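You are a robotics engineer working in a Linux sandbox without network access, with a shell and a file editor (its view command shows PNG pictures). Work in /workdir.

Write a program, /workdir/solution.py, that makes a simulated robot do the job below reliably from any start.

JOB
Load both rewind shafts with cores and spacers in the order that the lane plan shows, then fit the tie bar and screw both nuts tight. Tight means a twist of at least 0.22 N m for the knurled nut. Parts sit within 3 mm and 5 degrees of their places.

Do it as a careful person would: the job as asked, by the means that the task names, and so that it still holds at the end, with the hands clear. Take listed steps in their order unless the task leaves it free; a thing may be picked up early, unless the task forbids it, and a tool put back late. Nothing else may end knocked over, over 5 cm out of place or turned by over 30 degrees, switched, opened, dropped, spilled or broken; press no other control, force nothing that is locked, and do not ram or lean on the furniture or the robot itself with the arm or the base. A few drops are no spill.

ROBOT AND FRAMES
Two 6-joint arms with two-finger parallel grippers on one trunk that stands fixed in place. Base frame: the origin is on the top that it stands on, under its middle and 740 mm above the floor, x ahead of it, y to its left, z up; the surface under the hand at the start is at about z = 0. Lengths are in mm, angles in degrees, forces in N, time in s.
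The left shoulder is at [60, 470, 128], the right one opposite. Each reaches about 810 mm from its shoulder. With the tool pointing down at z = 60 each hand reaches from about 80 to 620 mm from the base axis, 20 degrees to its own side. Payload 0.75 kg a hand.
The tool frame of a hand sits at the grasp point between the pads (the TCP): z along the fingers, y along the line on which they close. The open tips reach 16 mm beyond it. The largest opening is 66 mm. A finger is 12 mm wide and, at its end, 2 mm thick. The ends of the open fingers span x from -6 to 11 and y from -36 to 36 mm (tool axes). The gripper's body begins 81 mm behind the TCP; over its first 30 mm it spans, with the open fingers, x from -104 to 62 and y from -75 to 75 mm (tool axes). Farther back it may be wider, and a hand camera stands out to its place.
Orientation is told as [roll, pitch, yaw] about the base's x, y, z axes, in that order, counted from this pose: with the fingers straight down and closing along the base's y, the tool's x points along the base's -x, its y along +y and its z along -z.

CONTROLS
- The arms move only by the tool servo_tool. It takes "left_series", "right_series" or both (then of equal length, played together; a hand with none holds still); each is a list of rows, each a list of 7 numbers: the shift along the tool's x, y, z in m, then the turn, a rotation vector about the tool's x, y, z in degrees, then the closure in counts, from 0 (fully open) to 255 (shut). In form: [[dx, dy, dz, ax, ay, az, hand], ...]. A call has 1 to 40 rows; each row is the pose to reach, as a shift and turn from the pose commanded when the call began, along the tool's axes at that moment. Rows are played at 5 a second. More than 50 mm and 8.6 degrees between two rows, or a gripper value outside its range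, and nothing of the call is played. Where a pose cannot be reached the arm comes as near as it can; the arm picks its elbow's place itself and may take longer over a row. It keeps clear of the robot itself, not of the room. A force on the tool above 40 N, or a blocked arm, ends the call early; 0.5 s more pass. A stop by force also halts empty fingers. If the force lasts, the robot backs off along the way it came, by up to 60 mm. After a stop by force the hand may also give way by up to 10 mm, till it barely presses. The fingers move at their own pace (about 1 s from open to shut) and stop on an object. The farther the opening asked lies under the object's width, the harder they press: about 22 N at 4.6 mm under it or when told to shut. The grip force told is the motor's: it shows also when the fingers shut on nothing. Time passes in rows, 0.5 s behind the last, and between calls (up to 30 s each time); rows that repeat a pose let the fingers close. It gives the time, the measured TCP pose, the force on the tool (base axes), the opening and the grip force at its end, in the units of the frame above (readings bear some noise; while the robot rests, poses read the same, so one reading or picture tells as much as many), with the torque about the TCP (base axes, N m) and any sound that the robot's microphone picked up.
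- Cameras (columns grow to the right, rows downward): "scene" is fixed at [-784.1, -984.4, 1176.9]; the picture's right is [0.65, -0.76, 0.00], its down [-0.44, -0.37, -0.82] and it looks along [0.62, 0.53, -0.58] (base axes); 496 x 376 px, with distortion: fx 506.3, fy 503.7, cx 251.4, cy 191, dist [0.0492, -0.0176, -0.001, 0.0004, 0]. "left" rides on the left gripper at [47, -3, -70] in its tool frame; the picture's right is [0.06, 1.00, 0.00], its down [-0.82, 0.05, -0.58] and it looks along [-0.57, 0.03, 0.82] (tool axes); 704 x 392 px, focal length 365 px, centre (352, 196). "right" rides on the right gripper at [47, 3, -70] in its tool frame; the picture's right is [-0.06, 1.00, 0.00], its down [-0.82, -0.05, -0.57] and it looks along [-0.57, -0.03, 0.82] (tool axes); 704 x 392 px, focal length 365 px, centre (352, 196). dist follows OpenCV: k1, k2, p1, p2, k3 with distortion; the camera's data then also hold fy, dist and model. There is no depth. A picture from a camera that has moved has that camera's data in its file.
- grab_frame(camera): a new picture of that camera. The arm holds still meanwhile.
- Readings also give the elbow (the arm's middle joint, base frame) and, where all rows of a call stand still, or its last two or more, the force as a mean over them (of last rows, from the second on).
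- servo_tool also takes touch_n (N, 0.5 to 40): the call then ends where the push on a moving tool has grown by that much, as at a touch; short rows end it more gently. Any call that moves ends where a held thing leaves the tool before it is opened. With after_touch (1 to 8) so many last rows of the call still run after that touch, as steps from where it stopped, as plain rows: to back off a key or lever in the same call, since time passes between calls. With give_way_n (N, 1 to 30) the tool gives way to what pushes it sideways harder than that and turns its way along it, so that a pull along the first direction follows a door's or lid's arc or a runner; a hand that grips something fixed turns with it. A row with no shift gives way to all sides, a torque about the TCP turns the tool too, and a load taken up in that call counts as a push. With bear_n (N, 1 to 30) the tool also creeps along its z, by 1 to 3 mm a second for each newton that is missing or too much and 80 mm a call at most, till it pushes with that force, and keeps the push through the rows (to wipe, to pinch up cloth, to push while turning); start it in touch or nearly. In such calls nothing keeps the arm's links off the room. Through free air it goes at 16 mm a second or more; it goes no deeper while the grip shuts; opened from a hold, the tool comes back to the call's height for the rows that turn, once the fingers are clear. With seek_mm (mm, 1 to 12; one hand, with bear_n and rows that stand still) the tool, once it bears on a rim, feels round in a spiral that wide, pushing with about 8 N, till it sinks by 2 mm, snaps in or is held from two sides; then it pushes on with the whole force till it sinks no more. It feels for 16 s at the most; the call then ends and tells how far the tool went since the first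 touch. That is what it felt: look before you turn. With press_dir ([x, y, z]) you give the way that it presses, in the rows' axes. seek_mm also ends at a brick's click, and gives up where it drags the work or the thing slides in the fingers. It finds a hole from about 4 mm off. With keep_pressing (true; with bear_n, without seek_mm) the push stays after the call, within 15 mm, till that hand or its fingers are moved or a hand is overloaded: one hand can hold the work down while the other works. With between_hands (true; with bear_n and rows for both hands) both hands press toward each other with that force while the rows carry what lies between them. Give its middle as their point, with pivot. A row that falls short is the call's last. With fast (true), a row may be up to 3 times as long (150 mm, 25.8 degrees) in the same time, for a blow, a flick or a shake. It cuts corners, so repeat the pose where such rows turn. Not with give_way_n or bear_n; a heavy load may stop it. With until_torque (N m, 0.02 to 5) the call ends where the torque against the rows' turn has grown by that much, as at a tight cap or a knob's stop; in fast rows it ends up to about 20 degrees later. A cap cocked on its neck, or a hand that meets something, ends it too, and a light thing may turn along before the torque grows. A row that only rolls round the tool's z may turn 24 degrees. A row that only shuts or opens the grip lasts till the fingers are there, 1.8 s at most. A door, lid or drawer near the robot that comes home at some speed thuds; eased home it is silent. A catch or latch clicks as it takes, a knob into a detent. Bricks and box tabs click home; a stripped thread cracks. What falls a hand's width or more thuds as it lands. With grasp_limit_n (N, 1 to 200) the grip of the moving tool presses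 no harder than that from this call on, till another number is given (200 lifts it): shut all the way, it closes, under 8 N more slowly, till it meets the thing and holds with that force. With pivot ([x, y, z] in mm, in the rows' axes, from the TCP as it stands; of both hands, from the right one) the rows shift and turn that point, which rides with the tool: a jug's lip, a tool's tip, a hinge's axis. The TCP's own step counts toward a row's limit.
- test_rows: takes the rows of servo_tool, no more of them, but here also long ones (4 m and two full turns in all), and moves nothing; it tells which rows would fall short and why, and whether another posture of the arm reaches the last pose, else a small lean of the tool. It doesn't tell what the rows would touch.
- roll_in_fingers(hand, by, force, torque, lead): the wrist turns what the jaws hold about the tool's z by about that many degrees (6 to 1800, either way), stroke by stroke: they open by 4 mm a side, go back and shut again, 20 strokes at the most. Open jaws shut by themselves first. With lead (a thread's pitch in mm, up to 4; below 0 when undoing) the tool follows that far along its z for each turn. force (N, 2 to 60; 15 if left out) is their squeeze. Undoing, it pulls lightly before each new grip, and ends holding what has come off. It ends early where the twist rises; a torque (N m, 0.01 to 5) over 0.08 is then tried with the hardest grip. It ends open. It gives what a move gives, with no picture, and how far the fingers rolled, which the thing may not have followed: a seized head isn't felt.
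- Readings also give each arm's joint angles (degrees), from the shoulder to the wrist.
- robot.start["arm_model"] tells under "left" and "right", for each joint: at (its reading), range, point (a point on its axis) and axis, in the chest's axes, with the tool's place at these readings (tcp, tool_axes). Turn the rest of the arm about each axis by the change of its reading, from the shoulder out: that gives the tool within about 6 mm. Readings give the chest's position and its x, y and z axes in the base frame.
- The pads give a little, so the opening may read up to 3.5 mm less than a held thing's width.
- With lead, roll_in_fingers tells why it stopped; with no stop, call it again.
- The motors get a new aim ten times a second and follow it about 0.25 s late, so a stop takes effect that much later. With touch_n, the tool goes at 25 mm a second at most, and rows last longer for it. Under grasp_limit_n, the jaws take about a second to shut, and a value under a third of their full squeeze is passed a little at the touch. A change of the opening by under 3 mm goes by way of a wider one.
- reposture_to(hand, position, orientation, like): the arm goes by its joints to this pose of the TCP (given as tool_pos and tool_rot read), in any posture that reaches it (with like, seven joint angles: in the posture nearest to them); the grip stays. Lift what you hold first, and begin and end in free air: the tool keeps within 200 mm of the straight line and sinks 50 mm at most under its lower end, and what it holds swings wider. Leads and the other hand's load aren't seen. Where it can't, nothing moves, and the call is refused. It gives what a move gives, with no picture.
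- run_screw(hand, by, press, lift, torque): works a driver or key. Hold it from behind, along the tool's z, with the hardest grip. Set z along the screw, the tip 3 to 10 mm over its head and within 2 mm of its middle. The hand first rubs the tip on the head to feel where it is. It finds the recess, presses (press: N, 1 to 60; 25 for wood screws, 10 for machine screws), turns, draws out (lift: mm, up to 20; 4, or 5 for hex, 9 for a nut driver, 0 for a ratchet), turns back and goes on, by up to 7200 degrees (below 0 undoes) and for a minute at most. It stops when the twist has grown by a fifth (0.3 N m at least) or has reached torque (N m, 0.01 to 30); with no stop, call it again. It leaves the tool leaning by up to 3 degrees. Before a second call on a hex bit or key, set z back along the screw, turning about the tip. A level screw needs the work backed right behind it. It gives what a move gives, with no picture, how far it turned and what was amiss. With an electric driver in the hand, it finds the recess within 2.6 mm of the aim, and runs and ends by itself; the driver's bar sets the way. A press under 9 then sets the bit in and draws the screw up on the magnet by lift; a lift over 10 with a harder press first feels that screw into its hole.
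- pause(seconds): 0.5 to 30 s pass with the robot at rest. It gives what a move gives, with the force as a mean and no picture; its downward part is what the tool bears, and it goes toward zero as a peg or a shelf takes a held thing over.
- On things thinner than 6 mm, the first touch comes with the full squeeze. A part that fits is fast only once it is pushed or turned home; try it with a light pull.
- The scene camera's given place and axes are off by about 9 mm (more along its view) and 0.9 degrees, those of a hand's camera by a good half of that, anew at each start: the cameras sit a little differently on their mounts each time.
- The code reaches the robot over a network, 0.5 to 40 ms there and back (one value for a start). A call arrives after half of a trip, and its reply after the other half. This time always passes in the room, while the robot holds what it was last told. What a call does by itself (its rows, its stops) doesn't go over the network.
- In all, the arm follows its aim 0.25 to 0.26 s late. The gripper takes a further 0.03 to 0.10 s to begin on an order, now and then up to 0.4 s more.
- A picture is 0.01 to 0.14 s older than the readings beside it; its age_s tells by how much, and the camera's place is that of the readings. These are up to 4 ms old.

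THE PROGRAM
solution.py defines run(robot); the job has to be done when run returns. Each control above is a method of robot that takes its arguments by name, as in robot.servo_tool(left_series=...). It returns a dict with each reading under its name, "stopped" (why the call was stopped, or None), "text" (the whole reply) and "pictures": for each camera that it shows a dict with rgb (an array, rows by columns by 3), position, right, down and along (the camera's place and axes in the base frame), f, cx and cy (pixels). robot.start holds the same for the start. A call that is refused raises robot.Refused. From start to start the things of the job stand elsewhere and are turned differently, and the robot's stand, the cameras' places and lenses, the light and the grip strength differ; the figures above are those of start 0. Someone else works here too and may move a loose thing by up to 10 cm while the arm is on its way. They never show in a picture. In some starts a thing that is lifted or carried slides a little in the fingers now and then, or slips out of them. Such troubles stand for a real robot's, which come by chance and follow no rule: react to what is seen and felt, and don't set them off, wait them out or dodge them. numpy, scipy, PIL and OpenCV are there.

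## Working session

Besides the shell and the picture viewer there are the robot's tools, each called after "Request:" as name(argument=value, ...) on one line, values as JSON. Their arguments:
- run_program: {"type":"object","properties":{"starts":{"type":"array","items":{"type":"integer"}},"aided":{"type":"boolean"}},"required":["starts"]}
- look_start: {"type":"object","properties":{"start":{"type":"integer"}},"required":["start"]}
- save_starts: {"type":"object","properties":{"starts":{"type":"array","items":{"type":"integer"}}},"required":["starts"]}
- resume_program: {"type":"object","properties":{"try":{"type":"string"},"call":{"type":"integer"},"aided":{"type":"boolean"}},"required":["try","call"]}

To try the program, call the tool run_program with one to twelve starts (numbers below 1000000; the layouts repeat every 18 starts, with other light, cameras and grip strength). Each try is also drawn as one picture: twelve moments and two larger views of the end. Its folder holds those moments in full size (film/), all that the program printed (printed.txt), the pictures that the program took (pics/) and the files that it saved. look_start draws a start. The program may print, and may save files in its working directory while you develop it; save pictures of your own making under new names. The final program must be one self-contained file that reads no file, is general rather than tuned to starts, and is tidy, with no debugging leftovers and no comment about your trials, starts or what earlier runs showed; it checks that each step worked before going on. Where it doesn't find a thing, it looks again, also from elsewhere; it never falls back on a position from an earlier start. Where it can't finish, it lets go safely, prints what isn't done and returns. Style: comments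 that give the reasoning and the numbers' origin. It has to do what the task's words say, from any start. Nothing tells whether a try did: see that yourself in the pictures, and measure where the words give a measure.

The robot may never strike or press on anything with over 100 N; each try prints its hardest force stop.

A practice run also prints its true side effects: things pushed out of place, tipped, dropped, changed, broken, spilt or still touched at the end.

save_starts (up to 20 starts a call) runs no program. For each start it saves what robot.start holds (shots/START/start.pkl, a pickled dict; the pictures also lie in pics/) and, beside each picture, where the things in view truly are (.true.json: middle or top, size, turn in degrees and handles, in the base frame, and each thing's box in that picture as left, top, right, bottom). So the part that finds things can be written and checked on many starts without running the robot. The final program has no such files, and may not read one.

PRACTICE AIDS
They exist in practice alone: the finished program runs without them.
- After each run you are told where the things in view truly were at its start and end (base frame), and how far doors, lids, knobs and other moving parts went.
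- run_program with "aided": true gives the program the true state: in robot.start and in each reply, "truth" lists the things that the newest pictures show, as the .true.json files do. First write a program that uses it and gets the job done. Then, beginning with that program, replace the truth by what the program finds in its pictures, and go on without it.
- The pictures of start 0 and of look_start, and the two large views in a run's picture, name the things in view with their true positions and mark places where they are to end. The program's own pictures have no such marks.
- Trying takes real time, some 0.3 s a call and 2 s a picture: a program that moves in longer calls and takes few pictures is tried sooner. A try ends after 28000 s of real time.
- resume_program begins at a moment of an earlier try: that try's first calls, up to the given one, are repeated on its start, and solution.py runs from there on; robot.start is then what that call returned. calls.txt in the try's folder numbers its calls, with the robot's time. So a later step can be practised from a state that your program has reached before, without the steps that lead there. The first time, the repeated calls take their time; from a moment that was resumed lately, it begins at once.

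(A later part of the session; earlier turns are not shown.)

Request:
run_program(starts=[10,13,14], aided=true)

```text
start 10: the program ran to its end; ended at 927 s after 527 calls; force stops 2, the hardest at 50 N; side effects: none; picture: runs/022_start10/film.png
truly, at the start (base frame, mm): narrow core middle [168.0, 303.0, 8.0], turned -165.0 degrees; narrow spacer middle [75.0, -98.0, 8.0], turned -53.0 degrees; medium spacer middle [450.0, 17.0, 11.0], turned -42.0 degrees; medium core middle [425.0, 355.0, 11.0], turned 31.0 degrees; narrow core middle [248.0, 197.0, 8.0], turned 3.0 degrees; narrow spacer middle [204.0, -162.0, 8.0], turned 110.0 degrees; wide spacer middle [202.0, -28.0, 15.0], turned 68.0 degrees; wide core middle [256.0, 279.0, 15.0], turned 99.0 degrees; medium core middle [452.0, -126.0, 11.0], turned 167.0 degrees; medium spacer middle [418.0, 153.0, 11.0], turned -130.0 degrees; tie bar middle [102.0, 92.0, 6.0], turned -100.0 degrees; knurled nut middle [196.0, 77.0, 9.0], turned 165.0 degrees; knurled nut middle [345.0, -175.0, 9.0], turned -70.0 degrees; leaflet middle [615.0, 202.0, 133.0], turned -92.0 degrees; lane plan middle [605.0, -210.0, 133.0], turned -90.0 degrees
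truly, at the end (base frame, mm): narrow core middle [314.0, 88.0, 64.0], turned -81.0 degrees; narrow spacer middle [314.0, -28.0, 28.0], turned 23.0 degrees; medium spacer middle [313.0, -21.0, 123.0], turned -69.0 degrees; medium core middle [311.0, 88.0, 122.0], turned 8.0 degrees; narrow core middle [314.0, 88.0, 27.0], turned 46.0 degrees; narrow spacer middle [314.0, -28.0, 64.0], turned -170.0 degrees; wide spacer middle [314.0, 88.0, 87.0], turned 48.0 degrees; wide core middle [314.0, -28.0, 87.0], turned 84.0 degrees; medium core middle [314.0, -28.0, 46.0], turned -124.0 degrees; medium spacer middle [314.0, 88.0, 46.0], turned -104.0 degrees; tie bar middle [102.0, 92.0, 6.0], turned -100.0 degrees; knurled nut middle [196.0, 77.0, 9.0], turned 165.0 degrees; knurled nut middle [345.0, -175.0, 9.0], turned -70.0 degrees

start 13: the program ran to its end; ended at 1134 s after 642 calls; force stops 7, the hardest at 47 N; side effects: none; picture: runs/022_start13/film.png
truly, at the start (base frame, mm): narrow core middle [446.0, -36.0, 8.0], turned -126.0 degrees; medium spacer middle [361.0, -370.0, 11.0], turned -123.0 degrees; medium core middle [215.0, 291.0, 11.0], turned -13.0 degrees; narrow core middle [293.0, 278.0, 8.0], turned 105.0 degrees; narrow spacer middle [59.0, -203.0, 8.0], turned -175.0 degrees; wide spacer middle [369.0, -237.0, 15.0], turned 96.0 degrees; wide core middle [434.0, 103.0, 15.0], turned 159.0 degrees; medium core middle [445.0, -190.0, 11.0], turned -31.0 degrees; medium spacer middle [422.0, 262.0, 11.0], turned 161.0 degrees; tie bar middle [137.0, 55.0, 6.0], turned -119.0 degrees; knurled nut middle [355.0, -149.0, 9.0], turned 37.0 degrees; leaflet middle [609.0, 255.0, 133.0], turned -93.0 degrees;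 lane plan middle [602.0, -186.0, 133.0], turned -90.0 degrees
truly, at the end (base frame, mm): narrow core middle [314.0, 88.0, 64.0], turned -116.0 degrees; narrow spacer middle [314.0, -28.0, 64.0], turned -142.0 degrees; medium spacer middle [309.0, -30.0, 122.0], turned -76.0 degrees; medium core middle [311.0, 89.0, 122.0], turned -13.0 degrees; narrow core middle [314.0, 88.0, 27.0], turned 134.0 degrees; narrow spacer middle [314.0, -28.0, 28.0], turned 156.0 degrees; wide spacer middle [314.0, 88.0, 87.0], turned 90.0 degrees; wide core middle [314.0, -28.0, 87.0], turned 155.0 degrees; medium core middle [314.0, -28.0, 46.0], turned 26.0 degrees; medium spacer middle [314.0, 88.0, 46.0], turned -156.0 degrees; tie bar middle [137.0, 55.0, 6.0], turned -119.0 degrees

start 14: the program ran to its end; ended at 1038 s after 581 calls; force stops 1, the hardest at 51 N; side effects: none; picture: runs/022_start14/film.png
truly, at the start (base frame, mm): narrow core middle [139.0, 140.0, 8.0], turned 90.0 degrees; narrow spacer middle [434.0, -315.0, 8.0], turned -49.0 degrees; medium spacer middle [118.0, -136.0, 11.0], turned 88.0 degrees; medium core middle [278.0, 218.0, 11.0], turned -12.0 degrees; narrow core middle [356.0, 226.0, 8.0], turned 82.0 degrees; narrow spacer middle [327.0, -342.0, 8.0], turned 160.0 degrees; wide spacer middle [485.0, 34.0, 15.0], turned 119.0 degrees; wide core middle [164.0, 288.0, 15.0], turned 84.0 degrees; medium core middle [101.0, 37.0, 11.0], turned -65.0 degrees; medium spacer middle [464.0, -92.0, 11.0], turned 163.0 degrees; tie bar middle [246.0, 10.0, 6.0], turned 83.0 degrees; knurled nut middle [377.0, 312.0, 9.0], turned -134.0 degrees; knurled nut middle [362.0, -165.0, 9.0], turned 13.0 degrees;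 lane plan middle [637.0, -262.0, 133.0], turned -95.0 degrees; leaflet middle [651.0, 235.0, 133.0], turned -94.0 degrees
truly, at the end (base frame, mm): narrow core middle [364.0, 88.0, 64.0], turned -131.0 degrees; narrow spacer middle [364.0, -28.0, 28.0], turned -34.0 degrees; medium spacer middle [364.0, 88.0, 46.0], turned 139.0 degrees; medium core middle [364.0, -28.0, 46.0], turned -16.0 degrees; narrow core middle [364.0, 88.0, 27.0], turned 66.0 degrees; narrow spacer middle [364.0, -28.0, 64.0], turned -106.0 degrees; wide spacer middle [364.0, 88.0, 87.0], turned 144.0 degrees; wide core middle [364.0, -28.0, 87.0], turned 103.0 degrees; medium core middle [362.0, 89.0, 122.0], turned -126.0 degrees; medium spacer middle [364.0, -28.0, 113.0], turned -92.0 degrees; tie bar middle [246.0, 10.0, 6.0], turned 83.0 degrees; knurled nut middle [377.0, 312.0, 9.0], turned -134.0 degrees; knurled nut middle [362.0, -165.0, 9.0], turned 13.0 degrees
```

```bash
cd /workdir && for d in runs/022*; do echo == $d; grep -E "INJECT|HIGH|put down|SLIPPED|STOPPED|Trouble|Error" $d/out.txt | cut -c1-130; done
```

```text
== runs/022_start10
[66 117s] INJECT [-0.95 -5.87  0.  ] 138.29
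[69 122s] HIGH 100 [('narrow core', [312.0, 84.0, 119.0], 24)]
[75 135s] put down [355. 225.   0.] -45
[87 153s] HIGH None []
[122 217s] HIGH 4 [('narrow core', [314.0, 88.0, 28.0], 0)]
[134 240s] INJECT [-1.79 -7.1   0.  ] 153.81
[137 245s] HIGH 90 [('narrow spacer', [316.0, -30.0, 119.0], 17)]
[143 258s] put down [ 205. -150.    0.] 75
[155 274s] HIGH None []
[178 316s] HIGH 0 [('narrow spacer', [314.0, -28.0, 28.0], 0)]
[195 349s] INJECT [-3.73  2.79  0.  ] 130.37
[198 354s] HIGH 71 [('medium spacer', [311.0, 90.0, 122.0], 19)]
[204 366s] put down [205. 200.   0.] -75
[216 382s] HIGH None []
[235 415s] HIGH 2 [('medium spacer', [314.0, 88.0, 46.0], 0)]
[247 439s] INJECT [6.5  4.39 0.  ] 142.71
[250 444s] HIGH 88 [('medium core', [318.0, -26.0, 122.0], 20)]
[258 461s] put down [ 280. -250.    0.] 45
[267 472s] STOPPED ['stops so far: 1, the hardest at 50 N', 'stopped in row 4 (right hand): the force on the tool passed its limit
[270 477s] HIGH None []
[291 514s] HIGH 2 [('medium core', [314.0, -28.0, 46.0], 0)]
[303 537s] INJECT [-3.95 -1.62  0.  ] 148.05
[306 542s] HIGH 57 [('narrow core', [317.0, 89.0, 119.0], 22)]
[312 555s] put down [355. 225.   0.] -45
[324 573s] HIGH None []
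[353 627s] HIGH 2 [('narrow core', [314.0, 88.0, 64.0], 0)]
[373 659s] INJECT [-4.6   3.05  0.  ] 138.9
[376 664s] HIGH 59 [('narrow spacer', [311.0, -26.0, 119.0], 23)]
[382 677s] put down [ 205. -150.    0.] 75
[391 689s] STOPPED ['stops so far: 2, the hardest at 50 N', 'stopped in row 5 (right hand): the force on the tool passed its limit
[394 693s] HIGH None []
[421 736s] HIGH 2 [('narrow spacer', [314.0, -28.0, 65.0], 0)]
[435 762s] INJECT [-1.9  -3.34  0.  ] 153.31
[438 767s] HIGH 2 [('wide spacer', [314.0, 88.0, 87.0], 0)]
[450 787s] INJECT [4.34 4.21 0.  ] 137.65
[453 792s] HIGH 36 [('wide core', [317.0, -22.0, 126.0], 24)]
[459 804s] put down [180. -25.   0.] -90
[471 822s] HIGH None []
[494 866s] HIGH 1 [('wide core', [314.0, -28.0, 87.0], 0)]
[507 891s] INJECT [-5.23 -2.57  0.  ] 151.44
[510 896s] HIGH 6 [('medium core', [311.0, 88.0, 122.0], 17)]
[522 915s] INJECT [2.53 8.5  0.  ] 143.47
[525 921s] HIGH 3 [('medium spacer', [313.0, -21.0, 123.0], 28)]
== runs/022_start13
[65 116s] INJECT [-3.33  0.37  0.  ] 135.07
[68 121s] HIGH 92 [('narrow core', [312.0, 87.0, 118.0], 15)]
[74 134s] put down [280. 225.   0.] -45
[84 147s] STOPPED ['stops so far: 1, the hardest at 47 N', 'stopped in row 1 (left hand): the force on the tool passed its limit a
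[86 150s] HIGH None []
[118 209s] HIGH 4 [('narrow core', [314.0, 88.0, 28.0], 0)]
[131 233s] INJECT [3.7  2.06 0.  ] 149.63
[134 238s] HIGH 103 [('narrow spacer', [317.0, -26.0, 119.0], 23)]
[140 252s] put down [180. -75.   0.] 75
[152 270s] STOPPED ['stops so far: 2, the hardest at 47 N', 'stopped in row 4 (right hand): the force on the tool passed its limit
[156 279s] HIGH None []
[181 322s] HIGH 2 [('narrow spacer', [314.0, -28.0, 28.0], 0)]
[193 345s] INJECT [4.7  4.55 0.  ] 158.77
[196 349s] HIGH 83 [('medium spacer', [320.0, 91.0, 122.0], 29)]
[203 364s] put down [280. 225.   0.] -45
[215 381s] HIGH None []
[245 435s] HIGH 3 [('medium spacer', [314.0, 88.0, 46.0], 0)]
[259 462s] INJECT [-1.39  7.76  0.  ] 144.56
[262 468s] HIGH 85 [('medium core', [313.0, -24.0, 122.0], 21)]
[268 481s] put down [ 255. -175.    0.] 60
[277 495s] STOPPED ['stops so far: 3, the hardest at 47 N', 'stopped in row 4 (right hand): the force on the tool passed its limit
[278 497s] STOPPED ['stops so far: 4, the hardest at 47 N', 'stopped in row 6 (right hand): the force on the tool passed its limit
[281 502s] HIGH None []
[313 557s] HIGH 0 [('medium core', [314.0, -28.0, 46.0], 0)]
[325 582s] INJECT [ 4.6  -4.36  0.  ] 143.87
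[328 587s] HIGH 75 [('narrow core', [317.0, 83.0, 119.0], 32)]
[334 605s] put down [280. 225.   0.] -45
[344 618s] STOPPED ['stops so far: 5, the hardest at 47 N', 'stopped in row 6 (left hand): the force on the tool passed its limit 
[347 623s] HIGH None []
[378 681s] HIGH 3 [('narrow core', [314.0, 88.0, 64.0], 0)]
[397 712s] INJECT [ 5.51 -3.62  0.  ] 130.41
[400 717s] HIGH 57 [('narrow spacer', [318.0, -31.0, 120.0], 29)]
[406 729s] put down [180. -75.   0.] 75
[419 749s] STOPPED ['stops so far: 6, the hardest at 47 N', 'stopped in row 3 (right hand): the force on the tool passed its limit
[423 757s] HIGH None []
[450 800s] HIGH 1 [('narrow spacer', [314.0, -28.0, 65.0], 0)]
[467 827s] INJECT [-5.33  6.2   0.  ] 148.81
[470 831s] HIGH 48 [('wide spacer', [312.0, 93.0, 126.0], 19)]
[477 845s] SLIPPED spacer 30 mm 55.0 [309.59  97.21 106.84]
[480 850s] HIGH 37 [('wide spacer', [313.0, 89.0, 121.0], 7)]
[491 870s] put down [180. -50.   0.] 75
[507 894s] STOPPED ['stops so far: 7, the hardest at 47 N', 'stopped in row 2 (right hand): the force on the tool passed its limit
[511 902s] HIGH None []
[533 943s] HIGH 1 [('wide spacer', [314.0, 88.0, 87.0], 0)]
[545 964s] INJECT [0.79 8.17 0.  ] 144.68
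[548 969s] HIGH 34 [('wide core', [314.0, -21.0, 126.0], 24)]
[554 981s] put down [180. -75.   0.] -75
[566 999s] HIGH None []
[603 1062s] HIGH 0 [('wide core', [314.0, -28.0, 87.0], 0)]
[615 1085s] INJECT [-3.59  0.25  0.  ] 155.04
[618 1090s] HIGH 6 [('medium core', [311.0, 89.0, 122.0], 16)]
[637 1122s] INJECT [-7.71  2.35  0.  ] 133.69
[640 1128s] HIGH 3 [('medium spacer', [309.0, -30.0, 122.0], 25)]
== runs/022_start14
[65 115s] INJECT [ 4.15 -1.78  0.  ] 137.02
[68 120s] HIGH 98 [('narrow core', [365.0, 87.0, 118.0], 12)]
[74 133s] put down [180. 150.   0.] -75
[83 148s] HIGH None []
[104 185s] HIGH 4 [('narrow core', [364.0, 88.0, 28.0], 0)]
[116 208s] INJECT [4.52 5.91 0.  ] 158.15
[119 214s] HIGH 115 [('narrow spacer', [366.0, -21.0, 119.0], 36)]
[125 226s] put down [ 255. -150.    0.] 60
[137 244s] HIGH None []
[159 282s] HIGH 0 [('narrow spacer', [364.0, -28.0, 28.0], 0)]
[174 310s] INJECT [-7.56  2.4   0.  ] 156.98
[177 315s] HIGH 76 [('medium spacer', [359.0, 86.0, 122.0], 25)]
[183 328s] put down [405. 225.   0.] -45
[195 345s] HIGH None []
[221 391s] HIGH 2 [('medium spacer', [364.0, 88.0, 46.0], 0)]
[232 410s] INJECT [-6.77 -7.64  0.  ] 141.82
[235 415s] HIGH 80 [('medium core', [361.0, -31.0, 122.0], 20)]
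[241 427s] put down [ 155. -125.    0.] -75
[253 445s] HIGH None []
[275 490s] HIGH 0 [('medium core', [364.0, -28.0, 46.0], 0)]
[287 514s] INJECT [-9.52 -0.44  0.  ] 149.73
[290 519s] HIGH 50 [('narrow core', [358.0, 89.0, 119.0], 32)]
[296 536s] put down [330. 225.   0.] -45
[319 566s] STOPPED ['stops so far: 1, the hardest at 51 N', 'stopped in row 3 (left hand): the force on the tool passed its limit 
[322 571s] HIGH None []
[353 629s] HIGH 4 [('narrow core', [364.0, 88.0, 64.0], 0)]
[365 651s] INJECT [-4.47 -2.89  0.  ] 156.41
[368 656s] HIGH 2 [('narrow spacer', [364.0, -28.0, 65.0], 0)]
[381 681s] INJECT [-9.21  3.91  0.  ] 151.55
[384 686s] HIGH 40 [('wide spacer', [358.0, 84.0, 126.0], 24)]
[392 701s] put down [330. 225.   0.] -45
[404 718s] HIGH None []
[435 773s] HIGH 2 [('wide spacer', [364.0, 88.0, 87.0], 0)]
[450 799s] INJECT [ 3.14 10.25  0.  ] 153.26
[453 803s] HIGH 35 [('wide core', [364.0, -21.0, 126.0], 25)]
[465 824s] put down [ 155. -125.    0.] -75
[476 844s] HIGH None []
[501 893s] HIGH 2 [('wide core', [364.0, -28.0, 87.0], 0)]
[519 929s] INJECT [-7.08  5.69  0.  ] 145.05
[522 934s] HIGH 6 [('medium core', [362.0, 89.0, 122.0], 14)]
[534 958s] INJECT [-0.38  9.23  0.  ] 152.91
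[537 963s] HIGH 23 [('medium spacer', [369.0, -26.0, 122.0], 25)]
[543 976s] put down [ 255. -150.    0.] 60
[555 993s] HIGH None []
[579 1032s] HIGH 1 [('medium spacer', [364.0, -28.0, 113.0], 0)]
```

```bash
cd /workdir; wc -l src/*.py; cat src/10_head.py src/20_kin.py
```

```text
   59 src/10_head.py
  138 src/20_kin.py
  252 src/30_see.py
  248 src/40_world.py
  276 src/50_arm.py
  476 src/60_job.py
 1449 total
"""Load two rewind shafts by the lane plan, fit the tie bar and tighten both nuts.

The arms' readings are off by degrees, so the program first surveys the table with both hand
cameras and fits each arm's errors to the round parts that it sees. All later moves go through
that fit. Every part is looked at again just before it is gripped, measured in the fingers
before it is fitted, and checked once it has been let go.

Lengths are in mm and angles in degrees, in the base frame unless said otherwise.
"""
import itertools
from collections import Counter, namedtuple
from contextlib import suppress
from functools import partial

import cv2
import numpy as np
from numpy.linalg import norm
from scipy.ndimage import gaussian_filter1d
from scipy.optimize import least_squares
from scipy.spatial.transform import Rotation

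# ---------------------------------------------------------------------------------------------
# The things of the job, as measured in the hand cameras' pictures
# ---------------------------------------------------------------------------------------------

# A round thing's outline: a tube with these radii and this height, whose foot lies at `foot`.
Round = namedtuple('Round', 'name colour outer inner height foot')
CORES = {h: Round(f'core {h} mm', 'brown', 23.5, 19.6, h, 0) for h in (15, 22, 30)}
SPACERS = {colour: Round(f'spacer {h} mm', colour, 26.0, 19.6, h, 0)
           for colour, h in (('yellow', 15), ('blue', 22), ('red', 30))}
NUT = Round('nut', 'black', 18.0, 0, 12, 5)            # the knurled head, on a 5 mm hub
COLLARS = {'A': Round('collar A', 'green', 34.0, 0, 6, 14),
           'B': Round('collar B', 'black', 34.0, 0, 6, 14)}
HOLE = Round('tie bar', 'hole', 6.0, 0, 0, 12)         # the bar is found by its two holes
ROUNDS = [*CORES.values(), *SPACERS.values(), NUT, HOLE, *COLLARS.values()]

SHAFT_PITCH = 116.0                # between the shafts, and between the bar's holes
CHAMFER = 1.2                      # at both ends of a ring's bore
SEAT_Z, SHAFT_TOP_Z, STUD_TOP_Z = 20.0, 124.0, 147.5
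PLATE_HALF, PLATE_Z = (115.0, 55.0), 14.0
BAR_HALF = np.array([84.0, 17.0, 6.0])
THREAD_LEAD = 1.5                  # M10
THREAD_START_Z, NUT_SEAT_Z = 144.5, 136.0  # a nut's foot when set on its stud, and on the bar
BOARD_LEAN = 27.0                  # the lane plan and the leaflet lean back from the upright
HEADER_WIDTH, HEADER_Z = 148.0, 29.0       # the field under the lane plan's first column
COLUMN_PITCH, PLAN_SCALE = 165.0, 1.65     # a ring is drawn 1.65 times as high as it is

X, Y, Z = np.eye(3)
ALL_ROUND = range(-180, 180, 15)


class Trouble(Exception):
    """A step did not work."""


class Slipped(Trouble):
    """The part is no longer between the fingers."""


# ---------------------------------------------------------------------------------------------
# Geometry and kinematics
# ---------------------------------------------------------------------------------------------

# Link sizes from robot.start["arm_model"]. The left arm is the right one's mirror image.
SIDES = ('left', 'right')
MIRROR = {'left': -1, 'right': 1}
SHOULDER = {'left': np.array([60.0, 470.0, 128.0]), 'right': np.array([60.0, -470.0, 128.0])}
UPPER_ARM = np.array([59.55, 0.0, 300.0])
FOREARM, WRIST_TO_TCP = 300.0, 199.7
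JOINT_LOW = np.array([-170, -95, 26, -170, 10, -168])      # some degrees inside the true ranges,
JOINT_HIGH = np.array([170, 66, 168, 170, 122, 168])       # and short of a stretched elbow
FINGERS_DOWN = np.diag([-1.0, 1.0, -1.0])


def turn(axis, degrees):
    """Matrix of a turn about a unit axis; an array of angles gives an array of matrices."""
    angle = np.radians(degrees)[..., None, None]
    cross = np.array([[0, -axis[2], axis[1]], [axis[2], 0, -axis[0]], [-axis[1], axis[0], 0]])
    return np.eye(3) + np.sin(angle) * cross + (1 - np.cos(angle)) * (cross @ cross)


def from_rotvec(degrees):
    return cv2.Rodrigues(np.radians(np.array(degrees, float)))[0]


def to_rotvec(matrix):
    return Rotation.from_matrix(matrix).as_rotvec(degrees=True)


def unit(vector):
    return vector / norm(vector, axis=-1, keepdims=True)


def bearing(vector):
    return np.degrees(np.arctan2(vector[1], vector[0]))


def wrapped(degrees, period=360):
    return (degrees + period / 2) % period - period / 2


def at_height(place, z):
    return np.array([place[0], place[1], z], float)


def hand_axes(yaw, lean=0.0):
    """Tool axes with the camera looking toward `yaw` and the fingers leaning that way."""
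    return turn(Z, yaw) @ turn(Y, -lean) @ FINGERS_DOWN


def link_frames(side, q):
    """Places of the elbow and the wrist, and the axes after each joint, for angles (..., 6)."""
    m = MIRROR[side]
    frames = [np.eye(3)]
    for i, axis in enumerate((m * Z, Y, Y, m * Z, Y, m * Z)):
        frames.append(frames[-1] @ turn(axis, q[..., i]))
    elbow = SHOULDER[side] + frames[2] @ UPPER_ARM
    return elbow, elbow + FOREARM * frames[3][..., 2], frames[1:]


def forward(side, q):
    """The TCP's place and axes as the robot reads them."""
    _, wrist, frames = link_frames(side, q)
    return wrist + WRIST_TO_TCP * frames[5][..., 2], frames[5]


def inverse(side, place, axes):
    """Joint angles for a pose as read, elbow up. Out of reach, the arm comes out stretched."""
    m = MIRROR[side]
    wrist = place - WRIST_TO_TCP * axes[:, 2] - SHOULDER[side]
    span, upper = norm(wrist), norm(UPPER_ARM)
    crank = np.degrees(np.arctan2(UPPER_ARM[0], UPPER_ARM[2]))
    bend, lift = np.degrees(np.arccos(np.clip(
        [(span ** 2 - upper ** 2 - FOREARM ** 2) / (2 * upper * FOREARM),
         (span ** 2 + upper ** 2 - FOREARM ** 2) / (2 * upper * span)], -1, 1)))
    waist = bearing(wrist)
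    shoulder = np.degrees(np.arctan2(norm(wrist[:2]), wrist[2])) - lift - crank
    elbow = bend + crank
    rest = (turn(Z, waist) @ turn(Y, shoulder + elbow)).T @ axes
    return np.array([m * waist, shoulder, elbow, m * bearing(rest[:, 2]),
                     np.degrees(np.arccos(np.clip(rest[2, 2], -1, 1))),
                     m * bearing([-rest[2, 0], rest[2, 1]])])


def reachable(q, beyond=0):
    return bool(np.all((q >= JOINT_LOW - beyond) & (q <= JOINT_HIGH + beyond)))


class ArmErrors:
    """How an arm and its camera truly stand against their readings; `World.adjust` fits it."""

    # Expected size of each value: the joints' zeros (the wrist's give the 2 to 6 degrees that
    # the task tells of), their sag per 100 mm of the hand's lever, the stand's shift and tilt,
    # and the camera's shift and turn on its mount.
    SPREAD = np.array([0.6, 0.4, 0.6, 2.5, 2.5, 2.5, 0.03, 0.08, 0.2, 0.2,
                       5, 3, 1, 0.3, 0.3, 3.5, 3.5, 5.5, 0.4, 0.4, 0.4])

    def __init__(self, side, camera_place, camera_axes, values=None):
        self.side, self.given_mount = side, (camera_place, camera_axes)
        self.values = np.zeros(len(self.SPREAD)) if values is None else values
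        self.zeros, self.sag, self.shift, tilt, moved, turned = np.split(
            self.values, [6, 10, 13, 15, 18])
        self.tilt = from_rotvec([*tilt, 0])
        self.mount = camera_place + moved, from_rotvec(turned) @ camera_axes   # tool frame

    def changed(self, step):
        return ArmErrors(self.side, *self.given_mount, self.values + step)

    def joint_errors(self, q):
        elbow, wrist, frames = link_frames(self.side, q)
        hand = wrist + 85 * frames[5][..., 2]               # about the hand's centre of mass
        joints = ((SHOULDER[self.side], frames[1][..., 1], 400), (elbow, frames[2][..., 1], 280),
                  (wrist, frames[3][..., 2], 0), (wrist, frames[4][..., 1], 0))
        errors = np.zeros(np.shape(q)) + self.zeros
        for i, (point, axis, usual) in enumerate(joints):
            arm = hand - point
            lever = arm[..., 0] * axis[..., 1] - arm[..., 1] * axis[..., 0]
            errors[..., i + 1] += self.sag[i] * (lever - usual) / 100
        return errors

    def tool(self, q):
        """The TCP's true place and axes at these joint readings."""
        place, axes = forward(self.side, q + self.joint_errors(q))
        foot = SHOULDER[self.side]
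        return foot + self.shift + (place - foot) @ self.tilt.T, self.tilt @ axes

    def camera(self, q):
        place, axes = self.tool(q)
        return place + axes @ self.mount[0], axes @ self.mount[1]

    def joints(self, place, axes):
        """The joint readings at which the TCP truly has this pose."""
        foot = SHOULDER[self.side]
        q = inverse(self.side, foot + (place - foot - self.shift) @ self.tilt, self.tilt.T @ axes)
        return q - self.joint_errors(q - self.zeros)
```

```bash
cd /workdir; cat src/30_see.py
```

```text
# ---------------------------------------------------------------------------------------------
# Reading a picture
# ---------------------------------------------------------------------------------------------

DARK = 0.42            # the black fingers stay under this share of the table's brightness
EDGE_NOISE = 0.35      # pixels
RANGE_NOISE = 0.05     # rounded edges make a ring look small from the side, and so too far away
PLAY = np.array([1, 0.5, 4, 8, 1])     # a held part slides down and tips, and hardly moves otherwise
FARTHEST_X = 620.0     # beyond this, the table lies behind the boards

# A round thing's centre in the camera's frame, the matrix that turns a miss of that centre into
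# standard deviations, and how much of the outline speaks for it.
Fit = namedtuple('Fit', 'centre weight support')
Sighting = namedtuple('Sighting', 'side q fits')
# Edge points with their outward normals, their blobs' numbers, and whether grey lies beyond them.
Edges = namedtuple('Edges', 'points normals blob on_grey')
# A held part's centre in the tool's frame, the hand's lean at which the part is level, and by
# how much the part is then turned against the hand.
Grip = namedtuple('Grip', 'centre lean skew', defaults=(0,))


def sample(image, pixels):
    pixels = np.asarray(pixels, np.float32)
    return cv2.remap(image, pixels, None, cv2.INTER_LINEAR, borderMode=cv2.BORDER_REPLICATE)


def colour_masks(image):
    hue, sat, value = cv2.split(cv2.cvtColor(image, cv2.COLOR_RGB2HSV))
    tinted = sat * value > 0.07
    return {'brown': tinted & (hue > 18) & (hue < 42) & (sat > 0.2) & (sat < 0.7),
            'yellow': tinted & (hue > 42) & (hue < 65) & (sat > 0.28),
            'red': tinted & ((hue < 12) | (hue > 340)) & (sat > 0.28),
            'blue': tinted & (hue > 205) & (hue < 235) & (sat > 0.28),
            'green': tinted & (hue > 115) & (hue < 165) & (sat > 0.35),
            'black': (value < 0.5) & (sat * value < 0.09),
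            'hole': (value < 0.38) & (sat * value < 0.09)}


def outline(image, mask):
    """A mask's edge points, to a fraction of a pixel.

    Edges against the fingers or the picture's border are not a thing's own and are left out.
    """
    mask = mask.astype(np.uint8)
    labels = cv2.connectedComponents(mask)[1]
    rows = [[0, 0, 1, 0, 0]]                      # a point on the border, so that there is one
    for contour in cv2.findContours(mask, cv2.RETR_LIST, cv2.CHAIN_APPROX_NONE)[0]:
        if len(contour) >= 16:
            x, y = contour[:, 0].T
            points = gaussian_filter1d(contour[:, 0].astype(float), 1.5, axis=0, mode='wrap')
            along = np.roll(points, -1, axis=0) - np.roll(points, 1, axis=0) + 1e-9
            rows.append(np.c_[points, unit(along[:, ::-1] * [-1, 1]), labels[y, x]])
    points, normals, blob = np.hsplit(np.vstack(rows).astype(float), [2, 4])
    steps = np.arange(-2, 3.01, 0.5)
    colours = sample(image, points[:, None] + steps[:, None] * normals[:, None])
    light = colours ** 2                          # the lens blurs light, not grey levels
    jump = light[:, 0] - light[:, -1] + 1e-6
    share = np.einsum('ijk,ik->ij', light - light[:, -1:], jump) / (jump ** 2).sum(1)[:, None]
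    points += normals * (steps[0] + 0.5 * (share.clip(0, 1).sum(1) - 0.5))[:, None]
    inside, outside = colours[:, 0], colours[:, -1]
    own = ((outside.max(1) > DARK) & (np.abs(inside - outside).max(1) > 0.15)
           & (points > 2).all(1) & (points < np.array(mask.shape[::-1]) - 3).all(1))
    return Edges(points[own], normals[own], blob[own, 0], np.ptp(outside[own], axis=1) < 0.15)


def tube_misses(rays, centre, kind):
    """By what angle (radians) rays from the origin pass outside a tube that stands along z."""
    slope = rays[:, :2] / rays[:, 2:]
    middle = slope * centre[2] - centre[:2]
    drift = (middle * slope).sum(1)
    half = kind.height / 2
    nearest = np.clip(-drift / ((slope ** 2).sum(1) + 1e-12), -half, half)
    misses = []
    for radius, z in ((kind.outer, nearest), (kind.inner, (half - CHAMFER) * np.sign(drift))):
        point = middle + slope * z[:, None]
        reach = norm(point, axis=1)
        slant = np.hypot(1, (point * slope).sum(1) / reach)
        misses.append((reach - radius) / slant * np.abs(rays[:, 2] / (centre[2] + z)))
    outside, inside = misses[0], -misses[1]
    return np.maximum(outside, inside) if kind.inner else outside


def coverage(rays, centre):
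    """The share of all directions round a centre in which there are rays."""
    middle = rays[:, :2] / rays[:, 2:] * centre[2] - centre[:2]
    return len(set(bearing(middle.T) // 15)) / 24


def rim_of(kind):
    """Points on the edges of a part's top face, from its centre, and their outward normals."""
    if kind is not HOLE:
        ways = turn(Z, np.r_[-60:61:2, 104:257:2]) @ X         # the fingers hide the rest
        return ways * kind.outer + kind.height / 2 * Z, ways
    length, width, top = BAR_HALF
    rim = [((x, side * width, top), side * Y) for x in range(-30, 83, 4) for side in (-1, 1)]
    rim += [((length, y, top), X) for y in np.linspace(-15, 15, 24)]
    rim += [((SHAFT_PITCH / 2, 0, top) + HOLE.outer * way, -way) for way in turn(Z, ALL_ROUND) @ X]
    return np.array(rim).transpose(1, 0, 2)


class Shot:
    """A hand camera's picture, scaled so that the table is white, and the arm's joint angles."""

    def __init__(self, side, q, picture):
        self.side, self.q, self.focal = side, q, picture['f']
        self.middle = np.array([picture['cx'], picture['cy']]) - 0.5
        image = picture['rgb'].astype(np.float32)
        some = image[::4, ::4].reshape(-1, 3)
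        value = some.max(1)
        pale = (np.ptp(some, axis=1) < 0.22 * value) & (value > 0.6 * np.percentile(value, 95))
        self.image = image / np.median(some[pale] if pale.any() else some, axis=0)
        self.masks = colour_masks(cv2.GaussianBlur(self.image, (0, 0), 0.7))

    def rays(self, pixels):
        return np.c_[(pixels - self.middle) / self.focal, np.ones(len(pixels))]

    def pixels(self, points):
        """Where points of the camera's frame show."""
        return points[..., :2] / np.maximum(points[..., 2:], 1) * self.focal + self.middle

    def inside(self, pixels):
        return ((pixels > 2) & (pixels + 3 < self.image.shape[1::-1])).all(-1)

    def sightings(self, place, axes, fingers, slack):
        """The round things that stand upright on the table, seen from this camera pose.

        A thing's size tells its distance, which must agree with the table's to within the share
        `slack`. That sorts out the drawings on the boards.
        """
        found = []
        for colour, mask in self.masks.items():
            kinds = [kind for kind in ROUNDS if kind.colour == colour]
            edges = outline(self.image, mask & ~fingers)
            for blob in np.unique(edges.blob):
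                points = edges.points[(edges.blob == blob) & edges.on_grey]
                fits = {kind: self.fit_upright(points, kind, place, axes, slack) for kind in kinds}
                fits = {kind: fit for kind, fit in fits.items() if fit}
                if fits:
                    found.append(Sighting(self.side, self.q, fits))
        return found

    def fit_upright(self, points, kind, place, axes, slack):
        """Fit an upright round thing to edge points. None if they are not its outline."""
        rays = self.rays(points) @ axes.T
        enough = 16 if kind is HOLE else 32
        if len(rays) < enough or rays[:, 2].max() > -0.25:
            return None
        drop = kind.foot + kind.height / 2 - place[2]
        middle, sides, _ = cv2.minAreaRect((rays[:, :2] / rays[:, 2:] * drop).astype(np.float32))
        if (not 1.3 - slack < min(sides) / kind.outer < 2.5 + 2 * slack or max(sides) > 3 * min(sides)
                or place[0] + middle[0] > FARTHEST_X):
            return None
        hull = cv2.convexHull(points.astype(np.float32))
        on_hull = np.array([cv2.pointPolygonTest(hull, point, True) < 1.5 for point in points])
        if on_hull.sum() < enough:
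            return None

        def misses(values, used):
            # The fourth value is a margin by which the whole outline seems to have grown.
            return np.r_[self.focal * tube_misses(rays[used], values[:3], kind) - values[3],
                         values[3] * np.sqrt(used.sum() / 12)]

        values, used = np.array([*middle, drop, 0]), on_hull
        for _ in range(2):
            fit = least_squares(misses, values, args=(used,), loss='soft_l1', f_scale=0.5,
                                x_scale='jac', ftol=1e-3, max_nfev=20)
            values = fit.x
            every = misses(values, np.ones(len(rays), bool))[:-1]
            used = np.abs(every) < 1.2
            if used.sum() < enough:
                return None
        centre = values[:3]
        if (abs(centre[2] / drop - 1) > slack or coverage(rays[used], centre) < 0.55
                or np.mean(every > 2.5) > 0.08 or used.mean() < 0.45):
            return None
        # Neighbouring edge points err together: count the outline as 12 independent pieces.
        spread = np.linalg.inv(fit.jac.T @ fit.jac)[:3, :3] * used.sum() / 12
        spread += np.eye(3) * (norm(centre) / self.focal) ** 2
        spread = spread * EDGE_NOISE ** 2 + np.outer(centre, centre) * RANGE_NOISE ** 2
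        weight = np.linalg.inv(np.linalg.cholesky(spread)) @ axes
        # From above, all cores have one outline. From near by, the distance tells them apart: it
        # is good to 3 mm at 100 mm, and its error grows with its square.
        off_table = (centre[2] - drop) / (3 * (drop / 100) ** 2)
        support = np.maximum(2 - every ** 2, 0).sum() / (1 + off_table ** 2) / (centre @ centre)
        return Fit(centre @ axes, weight, support)

    def fit_part(self, kind, centre, axes):
        """How far a part lies off a pose in the camera's frame: (x, y, z, pitch, yaw), or None.

        Anything may lie behind it, so this goes by contrast: first a search for the pose with
        most of it across the outline, then a fit to the edges near that outline.
        """
        rim, normals = rim_of(kind)

        def drawn(values, rim=rim):
            turned = axes @ turn(Y, values[..., 3]) @ turn(Z, values[..., 4])
            place = (centre + values[..., :3] @ axes.T)[..., None, :]
            # Where a round part's wall faces the camera, its lower edge is the outline.
            facing = ((place @ turned + rim) * normals).sum(-1, keepdims=True) < 0
            return self.pixels(place + (rim - facing * kind.height * Z) @ turned.swapaxes(-1, -2))

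        def contrast(pixels, step):
            return norm(sample(self.image, pixels + step * across)
                        - sample(self.image, pixels - step * across), axis=-1)

        along = drawn(np.zeros(5), rim + np.cross(Z, normals) / 10) - drawn(np.zeros(5))
        across = unit(along[:, ::-1] * [-1, 1])
        grid = np.mgrid[-3:3.1, -1:1.1, -6:12:0.75, -24:25:1.5, 0:1].reshape(5, -1).T
        scores = contrast(drawn(grid), 2).clip(0, 0.25).mean(1) / 0.25
        values = grid[np.argmax(scores - 0.02 * norm(grid / PLAY, axis=1))]
        for reach in (5, 4, 3, 3, 3, 3):
            steps, pixels = np.linspace(-reach, reach, 21), drawn(values)
            found = contrast(pixels + steps[:, None, None] * across, 1)
            misses = steps @ found ** 6 / (found ** 6 + 1e-18).sum(0)
            trust = (found.max(0) > 0.07) * self.inside(pixels) / (1 + (3 * misses / reach) ** 2)
            slopes = ((drawn(values + np.diag(PLAY) / 100) - pixels) * across).sum(-1) * 100 * trust
            values = values + PLAY * np.linalg.solve(slopes @ slopes.T + 2 * np.eye(5),
                                                     slopes @ (misses * trust) - 2 * values / PLAY)
        share = np.sum(trust > 0.6) / max(self.inside(pixels).sum(), len(rim) / 2)
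        dbg('fit', kind.name, values, share)  # DEV
        return values if share > 0.62 else None

    def colours_at(self, points, place, axes):
        """For each colour, whether it shows at these points, seen from this camera pose."""
        pixels = self.pixels((points - place) @ axes)
        return {colour: self.inside(pixels) & (sample(mask.astype(np.float32), pixels) > 0.5)
                for colour, mask in self.masks.items()}


def fingertip_corners(grey):
    """The two corners at the end of each open finger, where its edges' lines cross."""
    dark = cv2.morphologyEx((grey < DARK).astype(np.uint8), cv2.MORPH_OPEN, np.ones((3, 3)))
    points, normals = outline(np.dstack([grey] * 3), dark)[:2]
    corners = []
    for inward in (1, -1):
        aside = inward * (grey.shape[1] / 2 - points[:, 0])
        near = (aside > 60) & (aside < 250) & (points[:, 1] > 90) & (points[:, 1] < 280)
        tip = points[near][np.argmin(0.6 * aside[near] + points[near, 1])]
        near &= norm(points - tip, axis=1) < 90
        facing = bearing([inward * normals[:, 0], normals[:, 1]])
        lines = []
        for low, high in ((-130, -90), (-35, 0), (10, 45)):     # far edge, end, near edge
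            edge = points[near & (facing > low) & (facing < high)].astype(np.float32)
            if len(edge) < 5:
                return None
            dx, dy, x, y = cv2.fitLine(edge, cv2.DIST_HUBER, 0.3, 0.01, 0.01).ravel()
            lines.append([dy, -dx, dx * y - dy * x])
        crossings = np.cross(lines[:2], lines[1:])
        corners.extend(crossings[:, :2] / crossings[:, 2:])
    return np.array(corners)
```

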